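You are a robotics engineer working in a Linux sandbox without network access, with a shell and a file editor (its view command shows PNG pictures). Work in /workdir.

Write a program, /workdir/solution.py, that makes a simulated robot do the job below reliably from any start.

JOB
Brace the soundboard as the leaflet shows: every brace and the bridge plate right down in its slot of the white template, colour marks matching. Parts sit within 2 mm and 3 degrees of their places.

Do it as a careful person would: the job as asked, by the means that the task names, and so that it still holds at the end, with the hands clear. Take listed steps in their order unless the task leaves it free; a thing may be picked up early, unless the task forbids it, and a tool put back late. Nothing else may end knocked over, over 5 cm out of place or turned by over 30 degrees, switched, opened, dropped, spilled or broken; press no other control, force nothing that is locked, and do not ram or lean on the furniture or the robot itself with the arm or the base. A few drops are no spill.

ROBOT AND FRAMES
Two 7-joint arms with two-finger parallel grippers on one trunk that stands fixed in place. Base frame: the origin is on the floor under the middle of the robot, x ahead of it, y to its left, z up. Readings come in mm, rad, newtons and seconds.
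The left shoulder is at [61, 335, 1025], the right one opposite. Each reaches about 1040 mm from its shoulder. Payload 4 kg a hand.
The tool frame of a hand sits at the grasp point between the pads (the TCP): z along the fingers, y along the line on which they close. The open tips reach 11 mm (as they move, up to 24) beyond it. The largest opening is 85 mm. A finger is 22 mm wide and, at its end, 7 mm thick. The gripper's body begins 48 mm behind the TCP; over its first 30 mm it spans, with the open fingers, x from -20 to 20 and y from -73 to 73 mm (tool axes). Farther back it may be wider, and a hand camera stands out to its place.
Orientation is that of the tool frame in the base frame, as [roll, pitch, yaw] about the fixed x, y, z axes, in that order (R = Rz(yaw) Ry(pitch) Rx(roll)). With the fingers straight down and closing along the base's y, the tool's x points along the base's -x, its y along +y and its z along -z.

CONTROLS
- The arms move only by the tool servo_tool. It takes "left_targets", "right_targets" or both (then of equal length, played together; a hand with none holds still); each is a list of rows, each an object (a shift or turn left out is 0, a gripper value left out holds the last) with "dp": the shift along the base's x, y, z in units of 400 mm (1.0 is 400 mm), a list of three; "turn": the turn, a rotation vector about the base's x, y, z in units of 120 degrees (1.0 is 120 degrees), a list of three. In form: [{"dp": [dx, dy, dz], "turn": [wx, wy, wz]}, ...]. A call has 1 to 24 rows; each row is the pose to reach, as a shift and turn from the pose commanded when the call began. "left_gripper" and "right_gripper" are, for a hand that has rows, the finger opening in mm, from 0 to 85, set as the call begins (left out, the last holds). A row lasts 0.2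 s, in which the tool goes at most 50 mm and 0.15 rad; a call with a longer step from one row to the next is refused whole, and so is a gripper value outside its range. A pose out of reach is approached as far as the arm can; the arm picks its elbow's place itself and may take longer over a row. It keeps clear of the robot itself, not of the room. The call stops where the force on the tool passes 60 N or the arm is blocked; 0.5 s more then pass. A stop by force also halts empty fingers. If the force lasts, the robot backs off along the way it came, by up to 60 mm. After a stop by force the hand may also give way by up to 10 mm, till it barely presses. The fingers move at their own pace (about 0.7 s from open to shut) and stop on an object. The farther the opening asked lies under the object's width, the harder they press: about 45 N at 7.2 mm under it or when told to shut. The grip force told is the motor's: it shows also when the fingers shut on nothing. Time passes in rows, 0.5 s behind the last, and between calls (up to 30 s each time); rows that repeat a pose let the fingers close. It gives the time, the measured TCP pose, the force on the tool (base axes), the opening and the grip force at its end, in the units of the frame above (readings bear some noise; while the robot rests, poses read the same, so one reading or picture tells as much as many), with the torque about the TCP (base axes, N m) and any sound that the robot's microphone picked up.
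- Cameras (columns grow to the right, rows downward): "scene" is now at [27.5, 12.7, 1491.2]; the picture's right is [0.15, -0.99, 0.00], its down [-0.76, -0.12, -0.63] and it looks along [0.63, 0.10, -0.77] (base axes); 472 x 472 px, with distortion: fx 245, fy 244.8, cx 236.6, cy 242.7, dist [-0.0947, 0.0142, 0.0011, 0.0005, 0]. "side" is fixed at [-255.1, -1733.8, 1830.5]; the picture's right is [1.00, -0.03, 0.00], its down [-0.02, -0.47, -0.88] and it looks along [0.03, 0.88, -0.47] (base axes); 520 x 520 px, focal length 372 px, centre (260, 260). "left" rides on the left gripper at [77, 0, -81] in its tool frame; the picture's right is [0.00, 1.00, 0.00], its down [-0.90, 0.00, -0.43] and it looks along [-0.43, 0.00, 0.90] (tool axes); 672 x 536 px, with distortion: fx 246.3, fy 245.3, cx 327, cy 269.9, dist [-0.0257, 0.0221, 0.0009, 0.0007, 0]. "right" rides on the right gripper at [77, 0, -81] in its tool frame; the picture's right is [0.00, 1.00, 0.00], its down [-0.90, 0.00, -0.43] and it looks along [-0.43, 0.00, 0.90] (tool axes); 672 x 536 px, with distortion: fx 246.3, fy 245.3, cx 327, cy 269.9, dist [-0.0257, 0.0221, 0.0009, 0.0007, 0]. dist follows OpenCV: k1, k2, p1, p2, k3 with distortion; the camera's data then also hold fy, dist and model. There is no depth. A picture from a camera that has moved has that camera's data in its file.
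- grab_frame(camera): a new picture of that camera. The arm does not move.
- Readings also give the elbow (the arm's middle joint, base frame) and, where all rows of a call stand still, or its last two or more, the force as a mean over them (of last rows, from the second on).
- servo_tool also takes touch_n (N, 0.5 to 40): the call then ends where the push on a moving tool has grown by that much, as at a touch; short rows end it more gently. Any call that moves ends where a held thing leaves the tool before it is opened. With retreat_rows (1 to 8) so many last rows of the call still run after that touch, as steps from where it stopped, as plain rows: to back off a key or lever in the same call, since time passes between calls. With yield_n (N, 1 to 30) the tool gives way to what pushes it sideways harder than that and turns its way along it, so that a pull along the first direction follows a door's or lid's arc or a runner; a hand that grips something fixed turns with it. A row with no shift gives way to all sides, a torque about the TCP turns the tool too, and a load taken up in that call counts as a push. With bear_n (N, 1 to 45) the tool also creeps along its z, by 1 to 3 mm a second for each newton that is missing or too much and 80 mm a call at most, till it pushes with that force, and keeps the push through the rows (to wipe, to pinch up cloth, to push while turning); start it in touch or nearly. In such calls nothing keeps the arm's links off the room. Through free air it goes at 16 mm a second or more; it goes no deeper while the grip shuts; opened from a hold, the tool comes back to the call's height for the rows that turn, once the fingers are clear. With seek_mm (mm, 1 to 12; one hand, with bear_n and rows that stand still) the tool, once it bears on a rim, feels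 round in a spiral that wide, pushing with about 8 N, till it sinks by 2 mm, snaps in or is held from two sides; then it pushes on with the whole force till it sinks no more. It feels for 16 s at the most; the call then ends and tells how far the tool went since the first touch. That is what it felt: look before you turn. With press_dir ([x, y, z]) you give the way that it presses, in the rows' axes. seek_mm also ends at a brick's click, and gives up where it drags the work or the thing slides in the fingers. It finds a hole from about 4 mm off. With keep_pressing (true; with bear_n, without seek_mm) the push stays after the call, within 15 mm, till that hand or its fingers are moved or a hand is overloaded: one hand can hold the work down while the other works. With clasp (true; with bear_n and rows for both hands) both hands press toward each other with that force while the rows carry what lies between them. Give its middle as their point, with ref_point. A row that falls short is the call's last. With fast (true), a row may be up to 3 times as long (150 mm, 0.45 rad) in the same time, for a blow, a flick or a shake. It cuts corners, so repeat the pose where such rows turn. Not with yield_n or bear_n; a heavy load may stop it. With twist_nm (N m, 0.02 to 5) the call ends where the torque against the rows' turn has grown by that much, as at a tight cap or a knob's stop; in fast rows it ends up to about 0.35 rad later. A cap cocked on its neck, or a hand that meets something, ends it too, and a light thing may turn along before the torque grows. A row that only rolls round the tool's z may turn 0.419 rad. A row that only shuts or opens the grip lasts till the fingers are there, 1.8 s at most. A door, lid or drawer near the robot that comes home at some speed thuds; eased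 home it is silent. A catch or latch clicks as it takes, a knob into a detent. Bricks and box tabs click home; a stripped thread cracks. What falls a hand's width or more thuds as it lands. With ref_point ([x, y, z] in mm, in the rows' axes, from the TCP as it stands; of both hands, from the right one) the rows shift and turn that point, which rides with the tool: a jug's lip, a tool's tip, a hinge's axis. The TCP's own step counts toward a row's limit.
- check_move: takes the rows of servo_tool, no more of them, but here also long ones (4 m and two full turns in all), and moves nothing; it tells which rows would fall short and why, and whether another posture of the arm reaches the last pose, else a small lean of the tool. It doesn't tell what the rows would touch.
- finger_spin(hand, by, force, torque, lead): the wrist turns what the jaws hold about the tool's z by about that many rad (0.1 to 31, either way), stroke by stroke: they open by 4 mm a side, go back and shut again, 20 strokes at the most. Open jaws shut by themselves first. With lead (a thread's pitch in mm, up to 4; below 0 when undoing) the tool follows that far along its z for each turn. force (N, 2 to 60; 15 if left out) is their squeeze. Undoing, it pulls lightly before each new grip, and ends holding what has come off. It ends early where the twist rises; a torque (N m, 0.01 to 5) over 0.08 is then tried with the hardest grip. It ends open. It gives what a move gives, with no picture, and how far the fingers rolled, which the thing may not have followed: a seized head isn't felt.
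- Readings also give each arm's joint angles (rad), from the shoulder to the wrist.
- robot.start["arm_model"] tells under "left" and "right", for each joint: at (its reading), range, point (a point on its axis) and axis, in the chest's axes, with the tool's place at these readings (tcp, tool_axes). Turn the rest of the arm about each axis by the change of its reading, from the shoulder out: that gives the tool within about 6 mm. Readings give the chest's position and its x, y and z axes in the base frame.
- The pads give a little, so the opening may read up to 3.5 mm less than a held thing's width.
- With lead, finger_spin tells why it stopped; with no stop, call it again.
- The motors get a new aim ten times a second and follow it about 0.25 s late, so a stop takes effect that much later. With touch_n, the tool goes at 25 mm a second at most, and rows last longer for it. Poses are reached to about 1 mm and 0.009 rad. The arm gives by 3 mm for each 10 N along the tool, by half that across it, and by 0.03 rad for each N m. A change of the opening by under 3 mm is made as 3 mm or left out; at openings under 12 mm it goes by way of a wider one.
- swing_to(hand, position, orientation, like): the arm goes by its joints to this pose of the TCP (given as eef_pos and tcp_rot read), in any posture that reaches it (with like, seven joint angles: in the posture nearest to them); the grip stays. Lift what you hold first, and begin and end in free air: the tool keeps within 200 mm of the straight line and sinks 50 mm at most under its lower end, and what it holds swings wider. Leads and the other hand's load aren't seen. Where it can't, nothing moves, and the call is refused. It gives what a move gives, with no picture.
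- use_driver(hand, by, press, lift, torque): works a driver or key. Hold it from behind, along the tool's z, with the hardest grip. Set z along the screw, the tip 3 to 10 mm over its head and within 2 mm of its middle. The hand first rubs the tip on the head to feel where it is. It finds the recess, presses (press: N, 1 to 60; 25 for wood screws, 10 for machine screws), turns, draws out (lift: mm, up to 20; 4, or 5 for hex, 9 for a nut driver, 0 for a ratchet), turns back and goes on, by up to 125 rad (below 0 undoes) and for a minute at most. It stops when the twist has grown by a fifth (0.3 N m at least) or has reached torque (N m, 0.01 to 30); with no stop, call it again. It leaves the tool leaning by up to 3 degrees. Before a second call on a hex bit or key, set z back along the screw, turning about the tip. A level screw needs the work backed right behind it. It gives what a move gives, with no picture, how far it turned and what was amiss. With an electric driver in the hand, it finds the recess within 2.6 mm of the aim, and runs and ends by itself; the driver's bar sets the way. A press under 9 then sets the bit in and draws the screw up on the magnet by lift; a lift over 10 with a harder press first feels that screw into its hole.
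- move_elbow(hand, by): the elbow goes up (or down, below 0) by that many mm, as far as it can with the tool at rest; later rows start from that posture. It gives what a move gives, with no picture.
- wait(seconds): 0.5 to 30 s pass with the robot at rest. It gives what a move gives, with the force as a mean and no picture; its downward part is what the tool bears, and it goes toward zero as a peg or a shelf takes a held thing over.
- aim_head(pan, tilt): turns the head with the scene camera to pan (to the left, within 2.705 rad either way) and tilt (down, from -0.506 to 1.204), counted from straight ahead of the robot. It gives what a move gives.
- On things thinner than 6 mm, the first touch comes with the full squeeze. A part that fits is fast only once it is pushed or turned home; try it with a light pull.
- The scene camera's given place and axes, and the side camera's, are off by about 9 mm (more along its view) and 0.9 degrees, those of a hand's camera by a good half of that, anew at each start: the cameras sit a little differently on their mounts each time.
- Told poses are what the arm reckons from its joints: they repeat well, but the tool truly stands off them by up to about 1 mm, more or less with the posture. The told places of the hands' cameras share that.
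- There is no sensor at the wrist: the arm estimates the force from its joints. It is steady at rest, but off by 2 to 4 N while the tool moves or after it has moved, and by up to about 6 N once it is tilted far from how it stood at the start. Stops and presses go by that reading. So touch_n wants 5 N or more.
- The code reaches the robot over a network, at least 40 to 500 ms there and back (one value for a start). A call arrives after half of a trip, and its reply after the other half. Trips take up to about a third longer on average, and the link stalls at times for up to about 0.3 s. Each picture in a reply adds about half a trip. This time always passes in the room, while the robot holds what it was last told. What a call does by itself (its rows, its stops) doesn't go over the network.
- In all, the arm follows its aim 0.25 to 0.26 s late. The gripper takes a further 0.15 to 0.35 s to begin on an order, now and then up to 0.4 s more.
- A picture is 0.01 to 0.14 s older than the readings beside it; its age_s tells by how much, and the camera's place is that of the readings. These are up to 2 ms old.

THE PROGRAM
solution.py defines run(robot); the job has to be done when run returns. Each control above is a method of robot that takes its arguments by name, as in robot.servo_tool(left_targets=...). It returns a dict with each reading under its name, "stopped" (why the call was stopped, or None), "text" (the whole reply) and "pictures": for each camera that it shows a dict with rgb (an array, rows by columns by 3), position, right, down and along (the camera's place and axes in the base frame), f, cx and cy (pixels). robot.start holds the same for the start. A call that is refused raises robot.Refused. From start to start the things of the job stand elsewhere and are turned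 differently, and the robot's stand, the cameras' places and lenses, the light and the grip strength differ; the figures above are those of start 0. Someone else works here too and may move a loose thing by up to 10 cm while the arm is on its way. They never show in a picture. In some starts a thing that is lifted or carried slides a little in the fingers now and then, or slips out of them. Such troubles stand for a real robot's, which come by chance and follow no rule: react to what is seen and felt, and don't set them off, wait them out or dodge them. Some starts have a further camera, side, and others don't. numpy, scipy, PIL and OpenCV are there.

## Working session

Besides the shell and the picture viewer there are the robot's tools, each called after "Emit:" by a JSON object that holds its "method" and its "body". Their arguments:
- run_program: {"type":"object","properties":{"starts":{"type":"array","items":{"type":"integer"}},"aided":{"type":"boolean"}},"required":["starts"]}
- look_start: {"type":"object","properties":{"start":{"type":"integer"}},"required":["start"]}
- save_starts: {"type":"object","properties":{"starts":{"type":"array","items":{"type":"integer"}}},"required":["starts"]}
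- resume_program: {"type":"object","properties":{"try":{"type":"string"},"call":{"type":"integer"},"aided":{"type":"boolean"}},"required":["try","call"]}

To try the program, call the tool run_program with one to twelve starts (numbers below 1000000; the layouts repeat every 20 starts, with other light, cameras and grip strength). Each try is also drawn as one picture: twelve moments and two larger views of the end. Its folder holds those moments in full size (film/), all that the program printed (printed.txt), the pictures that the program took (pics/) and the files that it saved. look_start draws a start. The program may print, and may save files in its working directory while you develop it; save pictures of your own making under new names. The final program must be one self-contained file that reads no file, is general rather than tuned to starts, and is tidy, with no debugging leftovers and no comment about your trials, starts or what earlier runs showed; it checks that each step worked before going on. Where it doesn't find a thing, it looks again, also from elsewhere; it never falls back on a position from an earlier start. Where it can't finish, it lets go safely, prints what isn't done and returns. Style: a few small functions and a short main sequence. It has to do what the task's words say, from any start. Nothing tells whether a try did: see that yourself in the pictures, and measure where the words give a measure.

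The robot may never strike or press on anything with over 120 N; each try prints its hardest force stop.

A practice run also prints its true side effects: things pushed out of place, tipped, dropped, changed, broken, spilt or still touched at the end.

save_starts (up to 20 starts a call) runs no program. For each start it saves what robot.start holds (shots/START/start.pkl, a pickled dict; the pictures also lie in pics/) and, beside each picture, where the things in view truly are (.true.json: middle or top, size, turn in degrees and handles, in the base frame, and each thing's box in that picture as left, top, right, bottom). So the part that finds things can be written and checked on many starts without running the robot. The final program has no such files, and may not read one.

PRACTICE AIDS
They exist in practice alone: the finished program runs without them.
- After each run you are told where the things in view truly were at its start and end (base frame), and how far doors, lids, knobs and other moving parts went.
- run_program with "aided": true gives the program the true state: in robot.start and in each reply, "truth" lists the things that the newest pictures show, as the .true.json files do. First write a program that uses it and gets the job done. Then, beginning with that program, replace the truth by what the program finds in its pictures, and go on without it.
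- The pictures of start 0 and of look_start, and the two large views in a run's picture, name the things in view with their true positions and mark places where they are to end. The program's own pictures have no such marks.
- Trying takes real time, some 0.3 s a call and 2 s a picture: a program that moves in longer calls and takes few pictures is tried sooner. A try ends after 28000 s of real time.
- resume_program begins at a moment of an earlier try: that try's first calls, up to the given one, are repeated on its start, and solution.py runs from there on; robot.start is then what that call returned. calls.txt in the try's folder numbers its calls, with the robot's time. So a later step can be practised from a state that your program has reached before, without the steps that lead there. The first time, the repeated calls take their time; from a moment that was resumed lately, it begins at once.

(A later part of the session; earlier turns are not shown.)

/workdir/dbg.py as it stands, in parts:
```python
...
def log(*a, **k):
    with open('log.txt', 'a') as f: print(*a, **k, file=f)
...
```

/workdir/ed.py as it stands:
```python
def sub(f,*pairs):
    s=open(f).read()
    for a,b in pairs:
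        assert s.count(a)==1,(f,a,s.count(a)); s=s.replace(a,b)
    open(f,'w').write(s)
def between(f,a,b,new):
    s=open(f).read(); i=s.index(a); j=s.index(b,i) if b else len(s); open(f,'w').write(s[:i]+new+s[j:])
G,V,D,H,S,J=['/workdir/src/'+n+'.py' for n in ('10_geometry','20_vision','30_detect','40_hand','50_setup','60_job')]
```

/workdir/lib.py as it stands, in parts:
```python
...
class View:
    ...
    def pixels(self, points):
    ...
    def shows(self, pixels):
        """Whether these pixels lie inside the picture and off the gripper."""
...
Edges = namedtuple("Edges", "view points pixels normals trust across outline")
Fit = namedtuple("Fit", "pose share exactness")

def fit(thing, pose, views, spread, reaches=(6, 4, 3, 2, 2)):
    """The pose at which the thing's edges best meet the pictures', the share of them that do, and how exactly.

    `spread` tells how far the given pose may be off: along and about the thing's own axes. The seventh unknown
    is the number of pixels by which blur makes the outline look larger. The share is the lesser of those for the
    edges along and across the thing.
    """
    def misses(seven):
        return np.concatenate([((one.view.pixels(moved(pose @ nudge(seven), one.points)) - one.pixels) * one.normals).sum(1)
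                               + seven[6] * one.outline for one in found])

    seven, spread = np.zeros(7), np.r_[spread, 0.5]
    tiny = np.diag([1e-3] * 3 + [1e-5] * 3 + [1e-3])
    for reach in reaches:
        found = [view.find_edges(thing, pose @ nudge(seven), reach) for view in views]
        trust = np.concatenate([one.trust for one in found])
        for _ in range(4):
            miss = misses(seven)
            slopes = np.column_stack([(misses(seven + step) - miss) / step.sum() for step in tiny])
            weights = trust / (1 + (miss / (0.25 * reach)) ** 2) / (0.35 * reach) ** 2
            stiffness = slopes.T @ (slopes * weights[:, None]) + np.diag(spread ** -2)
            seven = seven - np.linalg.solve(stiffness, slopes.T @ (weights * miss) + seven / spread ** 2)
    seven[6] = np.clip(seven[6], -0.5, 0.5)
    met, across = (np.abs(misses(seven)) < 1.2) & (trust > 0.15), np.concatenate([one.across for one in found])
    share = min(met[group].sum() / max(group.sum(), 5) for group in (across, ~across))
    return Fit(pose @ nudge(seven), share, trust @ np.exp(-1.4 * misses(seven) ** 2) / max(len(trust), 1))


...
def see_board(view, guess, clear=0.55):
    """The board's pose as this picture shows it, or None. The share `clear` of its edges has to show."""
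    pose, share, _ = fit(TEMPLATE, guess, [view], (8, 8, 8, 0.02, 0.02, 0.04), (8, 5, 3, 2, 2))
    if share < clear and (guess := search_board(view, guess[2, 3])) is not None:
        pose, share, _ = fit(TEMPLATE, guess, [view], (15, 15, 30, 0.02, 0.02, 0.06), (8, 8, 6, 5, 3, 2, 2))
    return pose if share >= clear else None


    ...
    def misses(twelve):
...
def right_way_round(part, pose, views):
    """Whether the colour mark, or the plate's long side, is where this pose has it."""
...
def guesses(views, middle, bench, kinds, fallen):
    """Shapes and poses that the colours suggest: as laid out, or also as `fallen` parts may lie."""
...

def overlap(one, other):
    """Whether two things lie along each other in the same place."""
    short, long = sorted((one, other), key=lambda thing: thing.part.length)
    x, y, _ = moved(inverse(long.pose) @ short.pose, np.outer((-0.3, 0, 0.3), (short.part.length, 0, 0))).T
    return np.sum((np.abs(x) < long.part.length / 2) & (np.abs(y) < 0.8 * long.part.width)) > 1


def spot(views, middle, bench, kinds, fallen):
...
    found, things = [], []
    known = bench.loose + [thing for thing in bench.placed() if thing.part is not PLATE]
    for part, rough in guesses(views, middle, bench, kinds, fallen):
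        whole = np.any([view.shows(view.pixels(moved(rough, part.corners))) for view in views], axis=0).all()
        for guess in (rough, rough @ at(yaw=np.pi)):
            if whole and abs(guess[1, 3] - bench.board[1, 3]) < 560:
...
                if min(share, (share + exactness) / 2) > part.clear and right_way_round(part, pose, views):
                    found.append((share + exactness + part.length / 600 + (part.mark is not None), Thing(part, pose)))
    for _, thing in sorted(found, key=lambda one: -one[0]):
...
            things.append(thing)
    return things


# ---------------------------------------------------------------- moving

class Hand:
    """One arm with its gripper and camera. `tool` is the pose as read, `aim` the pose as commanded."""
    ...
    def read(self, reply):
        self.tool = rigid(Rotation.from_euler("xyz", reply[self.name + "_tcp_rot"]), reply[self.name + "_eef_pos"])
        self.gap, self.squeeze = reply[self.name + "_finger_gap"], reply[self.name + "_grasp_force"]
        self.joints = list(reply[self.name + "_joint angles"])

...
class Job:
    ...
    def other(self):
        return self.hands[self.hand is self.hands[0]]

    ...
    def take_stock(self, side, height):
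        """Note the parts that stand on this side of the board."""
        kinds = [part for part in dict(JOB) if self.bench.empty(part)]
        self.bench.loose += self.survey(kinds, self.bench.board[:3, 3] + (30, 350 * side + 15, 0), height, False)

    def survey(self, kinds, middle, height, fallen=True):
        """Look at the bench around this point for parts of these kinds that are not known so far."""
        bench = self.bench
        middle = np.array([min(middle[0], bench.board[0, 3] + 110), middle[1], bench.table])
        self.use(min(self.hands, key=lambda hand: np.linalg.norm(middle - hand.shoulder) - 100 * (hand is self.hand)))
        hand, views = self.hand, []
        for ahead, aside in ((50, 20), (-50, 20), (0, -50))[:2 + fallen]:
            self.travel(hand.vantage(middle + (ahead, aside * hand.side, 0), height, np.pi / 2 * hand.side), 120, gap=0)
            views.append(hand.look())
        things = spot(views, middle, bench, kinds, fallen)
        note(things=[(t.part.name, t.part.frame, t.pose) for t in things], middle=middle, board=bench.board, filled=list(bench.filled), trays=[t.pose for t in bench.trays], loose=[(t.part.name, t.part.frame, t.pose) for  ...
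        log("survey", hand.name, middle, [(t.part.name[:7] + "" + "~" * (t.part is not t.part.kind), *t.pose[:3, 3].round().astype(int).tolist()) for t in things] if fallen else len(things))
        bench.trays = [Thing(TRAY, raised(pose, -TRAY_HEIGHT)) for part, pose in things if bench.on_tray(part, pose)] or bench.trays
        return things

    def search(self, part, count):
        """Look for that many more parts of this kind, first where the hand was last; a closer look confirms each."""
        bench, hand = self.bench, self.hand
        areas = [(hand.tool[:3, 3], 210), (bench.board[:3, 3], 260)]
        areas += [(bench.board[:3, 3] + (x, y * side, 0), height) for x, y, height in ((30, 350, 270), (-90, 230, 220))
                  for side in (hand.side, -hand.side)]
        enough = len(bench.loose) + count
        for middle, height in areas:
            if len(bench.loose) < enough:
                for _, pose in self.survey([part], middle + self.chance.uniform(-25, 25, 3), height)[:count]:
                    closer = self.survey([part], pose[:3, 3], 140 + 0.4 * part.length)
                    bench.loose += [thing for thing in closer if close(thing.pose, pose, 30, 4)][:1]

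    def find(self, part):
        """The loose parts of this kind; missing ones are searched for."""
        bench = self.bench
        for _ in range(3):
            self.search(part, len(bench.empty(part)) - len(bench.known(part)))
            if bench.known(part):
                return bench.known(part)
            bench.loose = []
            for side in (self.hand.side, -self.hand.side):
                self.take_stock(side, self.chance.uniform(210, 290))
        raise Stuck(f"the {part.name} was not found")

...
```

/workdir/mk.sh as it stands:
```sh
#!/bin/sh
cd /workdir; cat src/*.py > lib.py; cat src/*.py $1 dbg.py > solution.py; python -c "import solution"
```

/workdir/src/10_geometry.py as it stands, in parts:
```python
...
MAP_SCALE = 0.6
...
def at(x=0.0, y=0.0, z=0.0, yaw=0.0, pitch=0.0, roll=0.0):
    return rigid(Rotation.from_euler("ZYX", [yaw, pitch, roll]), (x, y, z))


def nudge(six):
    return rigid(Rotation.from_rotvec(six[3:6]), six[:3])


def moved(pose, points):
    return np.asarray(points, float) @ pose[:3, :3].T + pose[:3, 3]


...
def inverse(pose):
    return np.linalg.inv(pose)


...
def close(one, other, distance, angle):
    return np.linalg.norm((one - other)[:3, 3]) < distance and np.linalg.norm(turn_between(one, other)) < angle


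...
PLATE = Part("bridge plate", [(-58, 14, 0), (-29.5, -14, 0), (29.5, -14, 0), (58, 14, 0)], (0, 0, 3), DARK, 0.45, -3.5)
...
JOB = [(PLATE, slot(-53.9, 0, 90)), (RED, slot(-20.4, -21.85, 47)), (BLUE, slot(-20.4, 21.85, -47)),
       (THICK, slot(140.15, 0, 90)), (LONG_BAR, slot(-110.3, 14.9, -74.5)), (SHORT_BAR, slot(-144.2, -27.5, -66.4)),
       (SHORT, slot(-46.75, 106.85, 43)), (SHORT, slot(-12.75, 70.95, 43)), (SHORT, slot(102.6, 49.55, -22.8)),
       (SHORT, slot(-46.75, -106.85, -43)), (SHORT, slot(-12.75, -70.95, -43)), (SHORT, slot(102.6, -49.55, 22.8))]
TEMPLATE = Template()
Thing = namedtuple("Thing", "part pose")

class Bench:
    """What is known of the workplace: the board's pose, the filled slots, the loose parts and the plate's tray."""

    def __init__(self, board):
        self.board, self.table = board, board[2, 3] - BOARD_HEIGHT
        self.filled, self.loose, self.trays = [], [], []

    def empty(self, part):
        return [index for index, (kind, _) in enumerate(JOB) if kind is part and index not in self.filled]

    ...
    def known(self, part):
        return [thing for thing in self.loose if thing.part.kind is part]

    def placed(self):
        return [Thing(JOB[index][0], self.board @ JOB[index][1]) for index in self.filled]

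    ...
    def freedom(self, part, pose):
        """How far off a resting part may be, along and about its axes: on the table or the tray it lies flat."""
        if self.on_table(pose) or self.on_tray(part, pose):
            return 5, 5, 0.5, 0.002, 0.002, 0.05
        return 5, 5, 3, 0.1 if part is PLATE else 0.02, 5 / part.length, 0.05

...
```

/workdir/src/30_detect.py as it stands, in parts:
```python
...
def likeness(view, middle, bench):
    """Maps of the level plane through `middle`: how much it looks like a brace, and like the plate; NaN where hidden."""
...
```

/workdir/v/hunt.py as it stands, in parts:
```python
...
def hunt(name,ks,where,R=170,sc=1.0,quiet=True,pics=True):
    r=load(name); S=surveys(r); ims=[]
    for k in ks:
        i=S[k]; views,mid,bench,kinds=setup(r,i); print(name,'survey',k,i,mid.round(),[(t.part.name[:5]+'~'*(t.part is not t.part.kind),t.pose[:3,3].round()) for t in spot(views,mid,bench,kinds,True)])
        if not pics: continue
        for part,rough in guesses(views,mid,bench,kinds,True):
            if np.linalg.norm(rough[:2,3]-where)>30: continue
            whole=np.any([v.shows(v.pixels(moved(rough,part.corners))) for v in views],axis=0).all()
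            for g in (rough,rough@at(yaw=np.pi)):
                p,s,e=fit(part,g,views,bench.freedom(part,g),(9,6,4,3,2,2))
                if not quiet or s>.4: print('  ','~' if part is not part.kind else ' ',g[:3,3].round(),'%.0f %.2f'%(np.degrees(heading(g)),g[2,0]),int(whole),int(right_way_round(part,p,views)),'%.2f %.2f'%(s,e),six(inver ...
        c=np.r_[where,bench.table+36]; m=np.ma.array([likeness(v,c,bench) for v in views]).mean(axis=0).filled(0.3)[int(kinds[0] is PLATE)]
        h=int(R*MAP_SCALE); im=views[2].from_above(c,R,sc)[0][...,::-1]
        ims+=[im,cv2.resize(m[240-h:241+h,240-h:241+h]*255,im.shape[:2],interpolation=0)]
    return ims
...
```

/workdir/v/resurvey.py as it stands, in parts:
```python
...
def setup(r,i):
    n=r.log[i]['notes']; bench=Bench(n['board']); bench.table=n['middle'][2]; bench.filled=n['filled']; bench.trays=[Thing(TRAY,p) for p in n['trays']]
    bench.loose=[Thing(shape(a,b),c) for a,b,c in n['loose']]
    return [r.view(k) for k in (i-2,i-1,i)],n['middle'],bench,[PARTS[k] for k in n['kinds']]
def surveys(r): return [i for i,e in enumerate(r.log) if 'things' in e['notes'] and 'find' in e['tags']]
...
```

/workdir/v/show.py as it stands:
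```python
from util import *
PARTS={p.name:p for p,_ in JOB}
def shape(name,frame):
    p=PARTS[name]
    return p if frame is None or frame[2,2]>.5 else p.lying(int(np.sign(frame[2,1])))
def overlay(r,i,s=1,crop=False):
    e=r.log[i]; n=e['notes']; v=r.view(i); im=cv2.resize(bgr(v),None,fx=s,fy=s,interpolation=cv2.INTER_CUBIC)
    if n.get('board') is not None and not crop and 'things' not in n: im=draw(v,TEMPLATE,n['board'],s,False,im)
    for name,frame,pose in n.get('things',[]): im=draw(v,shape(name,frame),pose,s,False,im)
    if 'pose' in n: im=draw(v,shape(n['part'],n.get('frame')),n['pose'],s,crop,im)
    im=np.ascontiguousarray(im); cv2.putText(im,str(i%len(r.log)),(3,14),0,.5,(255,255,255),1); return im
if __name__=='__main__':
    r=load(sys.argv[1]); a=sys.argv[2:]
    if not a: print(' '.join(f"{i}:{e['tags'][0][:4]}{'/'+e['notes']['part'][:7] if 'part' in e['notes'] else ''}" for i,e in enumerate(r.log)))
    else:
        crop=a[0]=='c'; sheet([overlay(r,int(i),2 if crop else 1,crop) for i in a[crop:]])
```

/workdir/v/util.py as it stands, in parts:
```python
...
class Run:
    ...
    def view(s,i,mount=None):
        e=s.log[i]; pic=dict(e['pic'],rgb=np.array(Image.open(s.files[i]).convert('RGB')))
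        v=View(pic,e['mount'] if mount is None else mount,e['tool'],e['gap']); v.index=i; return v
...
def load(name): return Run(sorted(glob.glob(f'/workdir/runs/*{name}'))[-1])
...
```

View /workdir/v/a.png

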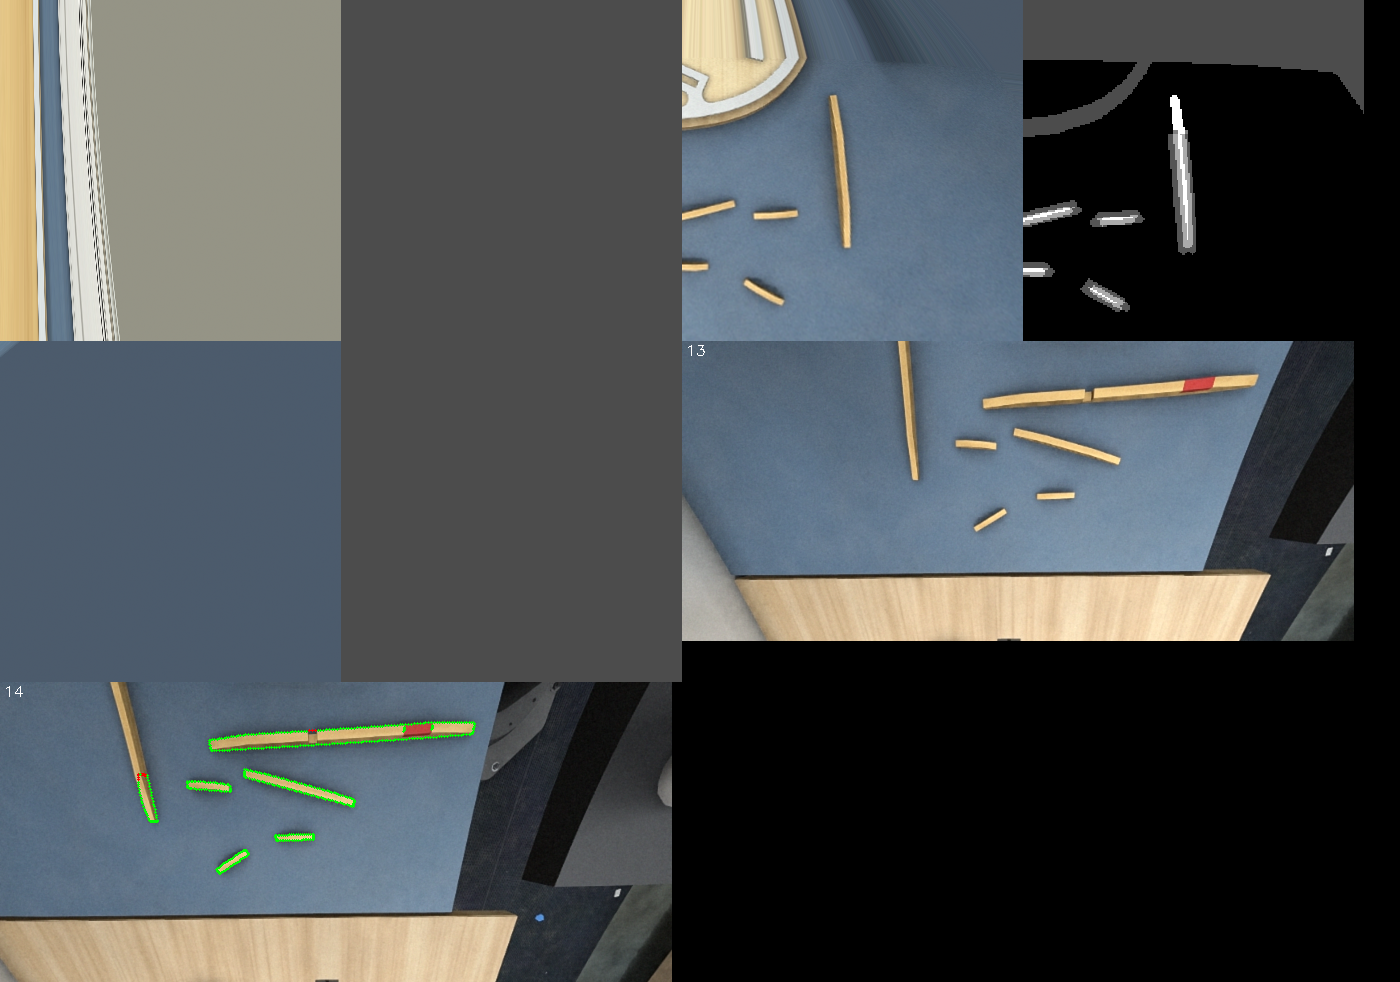

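```bash
cd /workdir && python - <<'E'
from ed import *
sub(V,('"pose share exactness"','"pose share exactness ends"'),
('''    return Fit(pose @ nudge(seven), share, trust @ np.exp(-1.4 * misses(seven) ** 2) / max(len(trust), 1))
''','''    exactness = trust @ np.exp(-1.4 * misses(seven) ** 2) / max(len(trust), 1)
    far = np.concatenate([one.points[:, 0] > 0 for one in found])
    ends = min(met[group].sum() / max(group.sum(), 1) for group in (across & far, across & ~far))
    return Fit(pose @ nudge(seven), share, exactness, ends)
'''),
('''    edges along and across the thing.
''','''    edges along and across the thing; `ends` is the lesser of those for its two ends.
'''),
('''pose, share, _ = fit(TEMPLATE, guess, [view], (8''','''pose, share, *_ = fit(TEMPLATE, guess, [view], (8'''),
('''pose, share, _ = fit(TEMPLATE, guess, [view], (15''','''pose, share, *_ = fit(TEMPLATE, guess, [view], (15'''))
s=open(J).read().replace('share, _ = fit(','share, *_ = fit('); open(J,'w').write(s)
sub(D,('pose, share, exactness = fit','pose, share, exactness, ends = fit'),
('> part.clear and right_way_round','> part.clear and ends > 0.3 and right_way_round'),
('''        if not any(overlap(thing, other) for other in things + known):''','''        if not any(overlap(thing, other) and other.part.length > thing.part.length - 1 for other in known):
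          if not any(overlap(thing, other) for other in things):'''))
E
./mk.sh; cd v; sed -i 's/p,s,e=fit/p,s,e,_=fit/' hunt.py resurvey.py; python - <<'E'
from resurvey import *
from multiprocessing import Pool
cv2.setNumThreads(1)
def one(d):
    r=Run(d); out=[]
    for i,e in enumerate(r.log):
        n=e['notes']
        if 'things' in n and n['things'] and 'filled' in n:
            views,mid,bench,kinds=setup(r,i)
            if not ('find' in e['tags'] and 'take_stock' not in e['tags']): views=views[1:]
            for name,frame,pose in n['things']:
                p=shape(name,frame); f=fit(p,pose,views,bench.freedom(p,pose),(3,2,2))
                if f.ends<.5: out.append(f"{d[-12:]} {name[:8]}{'~'*(p is not p.kind)} {(pose-bench.board)[:3,3].round()} {f.share:.2f} {f.exactness:.2f} {f.ends:.2f}")
    return sorted(set(out))[:6]
with Pool(2) as p:
    for o in p.imap(one,sorted(glob.glob('/workdir/runs/02[1245]_*'))):
        for l in o: print(l)
for name,k in (('021_start41',5),('021_start41',11),('022_start55',5)):
    r=load(name); i=surveys(r)[k]; views,mid,bench,kinds=setup(r,i); print(name,bench.filled)
    board=see_board(views[2],bench.board)
    for j,(part,slot_) in enumerate(JOB):
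        g=board@slot_; f=fit(part,g,views,(2,2,2,.02,3/part.length,.02),(3,2,2)); print('  ',j,j in bench.filled,'%.2f %.2f %.2f'%f[1:],six(inverse(g)@f.pose).round(1))
E
```

```text
/022_start42 short br [133. 281. -27.] 0.52 0.64 0.04
/022_start46 bridge p [ 112. -341.  -10.] 0.56 0.40 0.47
/022_start46 red cros~ [ -9. 146.   2.] 0.72 0.80 0.19
/024_start55 short to [135. 276. -27.] 0.56 0.61 0.17
025_start109 short br [195. 319. -27.] 0.69 0.62 0.38
025_start109 short br [196. 318. -27.] 0.62 0.63 0.25
025_start109 short br [196. 318. -27.] 0.69 0.64 0.38
021_start41 [0, 1, 2, 3, 4, 5, 6, 7, 8, 11]
   0 True 0.99 0.89 0.98 [  0.1  -0.1   1.9 -16.3  -0.5  -0.3]
   1 True 0.65 0.82 0.00 [ 2.5  0.4  3.5  8.7 -3.2  1.3]
   2 True 0.66 0.70 0.03 [  1.2   0.1   4.2 -30.9  -6.2  -0.5]
   3 True 0.80 0.43 0.87 [-0.3 -0.3  2.4  1.8 -0.6  1.9]
   4 True 0.74 0.35 0.94 [  0.3  -0.6   1.7 -12.5   9.7  -5.6]
   5 True 0.55 0.24 0.97 [  0.9   0.1   1.8 -17.7  23.4  -8.9]
   6 True 0.72 0.62 0.94 [-0.   1.2 -0.6 17.1 15.1 -1. ]
   7 True 0.88 0.70 1.00 [-0.2  0.4  1.4  4.8 33.2 -0.9]
   8 True 0.93 0.76 0.94 [ 0.2  0.2  1.6  0.9 18.7  8.7]
   9 False 0.44 0.12 0.44 [ 0.3  1.6 -1.2 -6.4 13.1 -1.8]
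   10 False 0.50 0.23 0.39 [ 0.4  0.9 -3.5 -7.9  0.1  0.1]
   11 True 0.85 0.71 0.92 [-0.4  0.4  1.2 -3.5 19.1 -2.8]
021_start41 [0, 1, 2, 3, 4, 5, 6, 7, 8, 11, 10]
   0 True 0.97 0.87 0.93 [ -0.2   0.    2.2 -18.5  13.5   0.9]
   1 True 0.73 0.67 0.89 [  0.6  -0.    1.2 -33.5   5.8   1.9]
   2 True 0.85 0.76 0.97 [-0.7  0.4  0.3 23.1 -5.7 -0.6]
   3 True 0.85 0.59 0.92 [-0.4 -0.5  0.2 -1.4 -4.8  4.6]
   4 True 0.73 0.37 0.82 [-0.2 -1.   1.1  3.1 -1.  -2. ]
   5 True 0.51 0.25 0.67 [ 0.7 -0.6  2.5 -5.  11.7  1.3]
   6 True 0.58 0.57 0.78 [-0.4  0.1  0.2  1.4 25.9  9.3]
   7 True 0.71 0.46 0.89 [-0.3  0.4  1.1  9.7 44.4 -2. ]
   8 True 0.64 0.50 0.89 [ 0.3  0.2  0.8 11.4  1.4 17.4]
   9 False 0.60 0.21 0.39 [ -0.4   0.5  -3.2   0.8 -46.5  10.2]
   10 True 1.00 0.83 1.00 [ -0.4  -0.3   2.9 -16.2 -11.   -5.3]
   11 True 0.89 0.86 1.00 [ -0.6   0.5   1.6 -21.4 101.9   5.4]
022_start55 [0, 1, 2, 3, 4, 5]
   0 True 1.00 0.93 1.00 [-0.3  0.4  1.1 -8.8  2.5 -2.3]
   1 True 0.66 0.76 0.03 [ 2.  -0.1  4.   1.2 -2.9  0.9]
   2 True 0.66 0.69 0.06 [  1.6   0.2   3.6 -29.5  -6.2   0.1]
   3 True 0.86 0.75 1.00 [-0.4 -0.6 -0.1 -1.2 -0.   0.1]
   4 True 0.70 0.36 0.94 [  0.9  -0.9   1.9 -12.8   7.5  -4. ]
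   5 True 0.56 0.26 0.86 [  1.3  -0.6   1.6 -19.2  24.8 -10.8]
   6 False 0.31 0.11 0.64 [-0.1 -0.6 -0.2  9.4  9.   8.4]
   7 False 0.49 0.17 0.39 [ 0.4  0.2 -1.6 -5.3 27.8  2.1]
   8 False 0.66 0.21 0.75 [ -0.2  -0.4   2.7  11.7 -14.9  -7.3]
   9 False 0.46 0.17 0.53 [-0.   1.1 -1.6 -7.9 -1.2 -3.7]
   10 False 0.61 0.23 0.39 [ 0.1  0.6 -1.9  1.4 -4.6  4. ]
   11 False 0.64 0.37 0.86 [  0.4   0.7  -0.2 -22.7  -2.1   8.3]
```

```bash
cd /workdir && python - <<'E'
from ed import *
sub(V,('"pose share exactness ends"','"pose share exactness"'),
('''    exactness = trust @ np.exp(-1.4 * misses(seven) ** 2) / max(len(trust), 1)
    far = np.concatenate([one.points[:, 0] > 0 for one in found])
    ends = min(met[group].sum() / max(group.sum(), 1) for group in (across & far, across & ~far))
    return Fit(pose @ nudge(seven), share, exactness, ends)
''','''    return Fit(pose @ nudge(seven), share, trust @ np.exp(-1.4 * misses(seven) ** 2) / max(len(trust), 1))
'''),
('''    edges along and across the thing; `ends` is the lesser of those for its two ends.
''','''    edges along and across the thing.
'''))
for f in (V,J):
    s=open(f).read().replace('share, *_ = fit(','share, _ = fit('); open(f,'w').write(s)
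between(D,'def spot(',None,'''def spot(views, middle, bench, kinds, fallen):
    """Parts of these kinds, not known so far, that the views agree on; the longest and clearest first."""
    def judge(part, guess):
        pose, share, exactness = fit(part, guess, views, bench.freedom(part, guess), (9, 6, 4, 3, 2, 2)[not fallen:])
        good = min(share, (share + exactness) / 2) > part.clear and right_way_round(part, pose, views)
        return good * (share + exactness + part.length / 600 + (part.mark is not None)), Thing(part, pose)

    found, things = [], []
    for part, rough in guesses(views, middle, bench, kinds, fallen):
        whole = np.any([view.shows(view.pixels(moved(rough, part.corners))) for view in views], axis=0).all()
        if whole and abs(rough[1, 3] - bench.board[1, 3]) < 560:
            found += [judge(part, rough), judge(part, rough @ at(yaw=np.pi))]
    braces = [thing for thing in bench.placed() if thing.part is not PLATE]
    for score, thing in sorted(found, key=lambda one: -one[0]):
        if score > 0 and not any(overlap(thing, other) for other in things + braces):
            rivals = [other for other in bench.loose if overlap(thing, other)]
            if all(other.part.kind is not thing.part.kind and judge(*other)[0] < score for other in rivals):
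                things.append(thing)
    return things
''')
sub(J,('''((50, 20), (-50, 20), (0, -50))[:2 + fallen]:''','''((50, 20), (-50, 20), (0, -60)):'''),
('''        self.bench.loose += self.survey(kinds, self.bench.board[:3, 3] + (30, 350 * side + 15, 0), height, False)
''','''        self.bench.learn(self.survey(kinds, self.bench.board[:3, 3] + (30, 350 * side + 15, 0), height, False))
'''),
('''        enough = len(bench.loose) + count
        for middle, height in areas:
            if len(bench.loose) < enough:
                for _, pose in self.survey([part], middle + self.chance.uniform(-25, 25, 3), height)[:count]:
''','''        for middle, height in areas:
            if (missing := len(bench.empty(part)) - len(bench.known(part))) > 0:
                for _, pose in self.survey([part], middle + self.chance.uniform(-25, 25, 3), height)[:missing]:
'''),
('''bench.loose += [thing for thing in closer if close(thing.pose, pose, 30, 4)][:1]''','''bench.learn([thing for thing in closer if close(thing.pose, pose, 30, 4)][:1])'''),
('''    def search(self, part, count):
        """Look for that many more parts of this kind, first''','''    def search(self, part):
        """Look for the missing parts of this kind, first'''),
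('self.search(part, len(bench.empty(part)) - len(bench.known(part)))','self.search(part)'))
s=open(D).read(); i=s.index('def overlap('); j=s.index('def spot('); ov=s[i:j]; open(D,'w').write(s[:i]+s[j:])
sub(G,('class Bench:',ov+'class Bench:'),
('''    def placed(self):''','''    def learn(self, things):
        self.loose = [one for one in self.loose if not any(overlap(one, new) for new in things)] + things

    def placed(self):'''))
E
./mk.sh; cd v; sed -i 's/p,s,e,_=fit/p,s,e=fit/' hunt.py resurvey.py; python - <<'E'
from hunt import *
hunt('025_start109',[3],(691,292),pics=False)
E
python -c "
from PIL import Image
im=Image.open('/workdir/runs/025_start108/film.png'); print(im.size)"; ls /workdir/runs/025_start108 /workdir/runs/025_start108/film
```

```text
025_start109 survey 3 50 [547. 380. 740.] [('long ', array([692., 292., 740.]))]
(1280, 1000)
/workdir/runs/025_start108:
calls.pkl
calls.txt
film
film.png
log.txt
pics
printed.txt
solution.py
views.pkl

/workdir/runs/025_start108/film:
00_0s.png
01_26s.png
02_77s.png
03_110s.png
04_141s.png
05_177s.png
06_251s.png
07_312s.png
08_386s.png
09_475s.png
10_650s.png
11_747s.png
```

View /workdir/runs/025_start108/film.png

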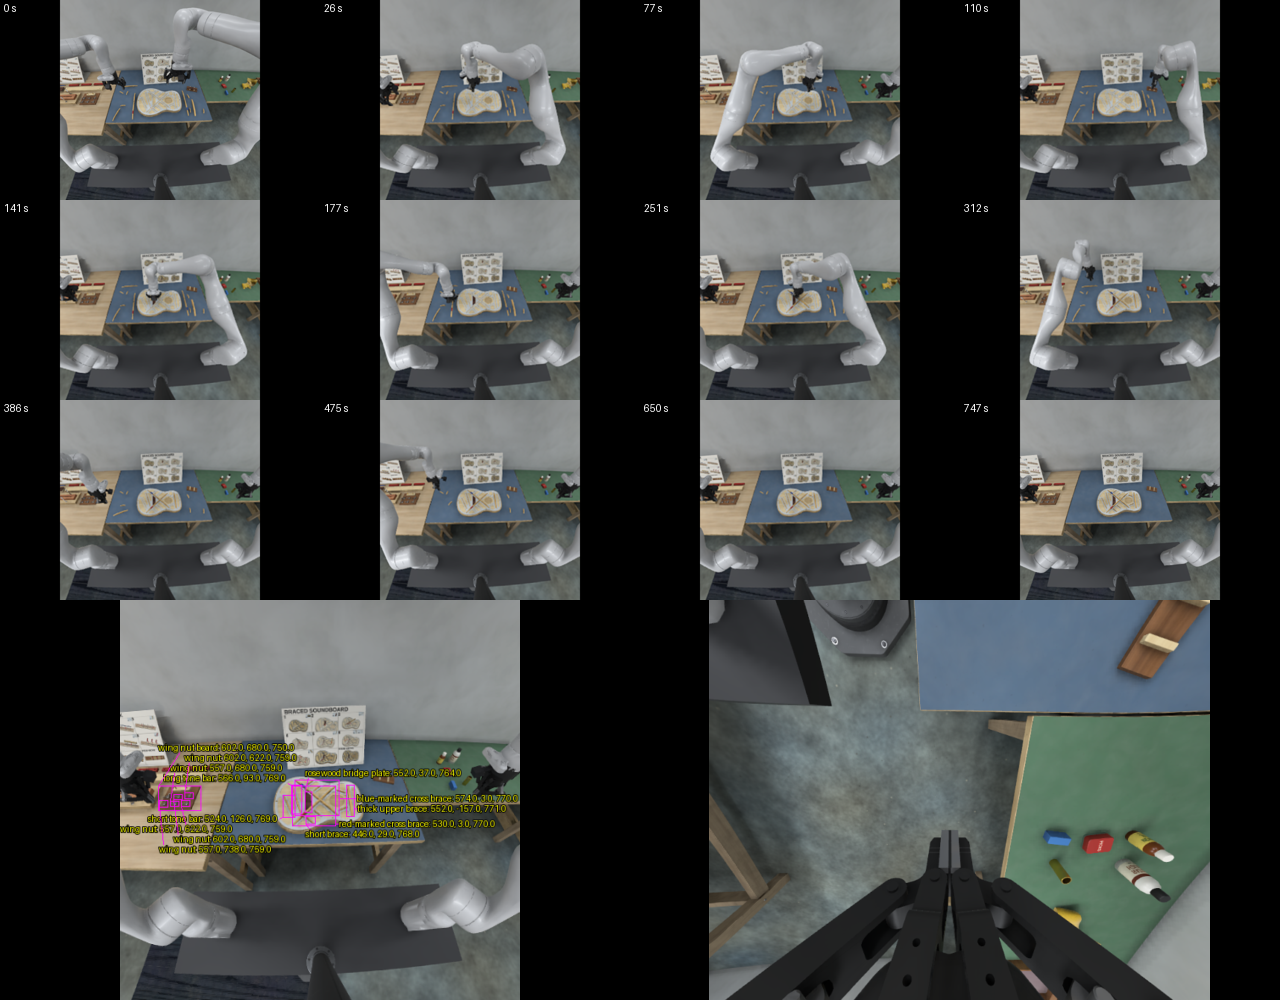

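```bash
cd /workdir && cat >> src/30_detect.py <<'E'


def presence(views, board, index):
    """How much it looks as if this slot holds its part, from 0 to 1."""
    part, pose = JOB[index][0], board @ JOB[index][1]
    maps = [likeness(view, moved(pose, (0, 0, part.height)), Bench(board))[int(part is PLATE)] for view in views]
    likely = np.ma.array(maps).mean(axis=0).filled(1)
    steps = np.outer(np.linspace(-0.3, 0.3, 15) * part.length, pose[:2, 0])
    columns, rows = np.int32(np.round(steps * MAP_SCALE)).T + len(likely) // 2
    return likely[rows, columns].mean()
E
./mk.sh; cd v; python - <<'E'
from resurvey import *
for d in sorted(glob.glob('/workdir/runs/02[1245]_*')):
    r=Run(d); done=set()
    for i in surveys(r):
        n=r.log[i]['notes']
        if np.linalg.norm((n['middle']-n['board'][:3,3])[:2])<40 and len(n['filled']) not in done and r.log[i]['tool'][2,3]>970:
            done.add(len(n['filled'])); views,mid,bench,kinds=setup(r,i); board=see_board(views[2],bench.board)
            p=[presence(views,board,j) for j in range(12)]
            print(d[-11:],'filled',np.array([p[j] for j in bench.filled]),'empty max %.2f'%max(p[j] for j in range(12) if j not in bench.filled))
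E
```

```text
021_start41 filled [1.   1.   1.   1.   0.96 0.75 0.97 0.98 1.   0.98] empty max 0.00
021_start41 filled [1.   1.   1.   1.   0.99 0.87 0.96 0.98 1.   0.99 0.97] empty max 0.00
022_start42 filled [1.] empty max 0.00
022_start55 filled [0.98 1.   1.   1.   0.99 0.89] empty max 0.00
024_start41 filled [1.   0.99] empty max 0.33
024_start46 filled [1. 1.] empty max 0.50
024_start55 filled [] empty max 0.00
25_start109 filled [1. 1. 1. 1.] empty max 0.00
```

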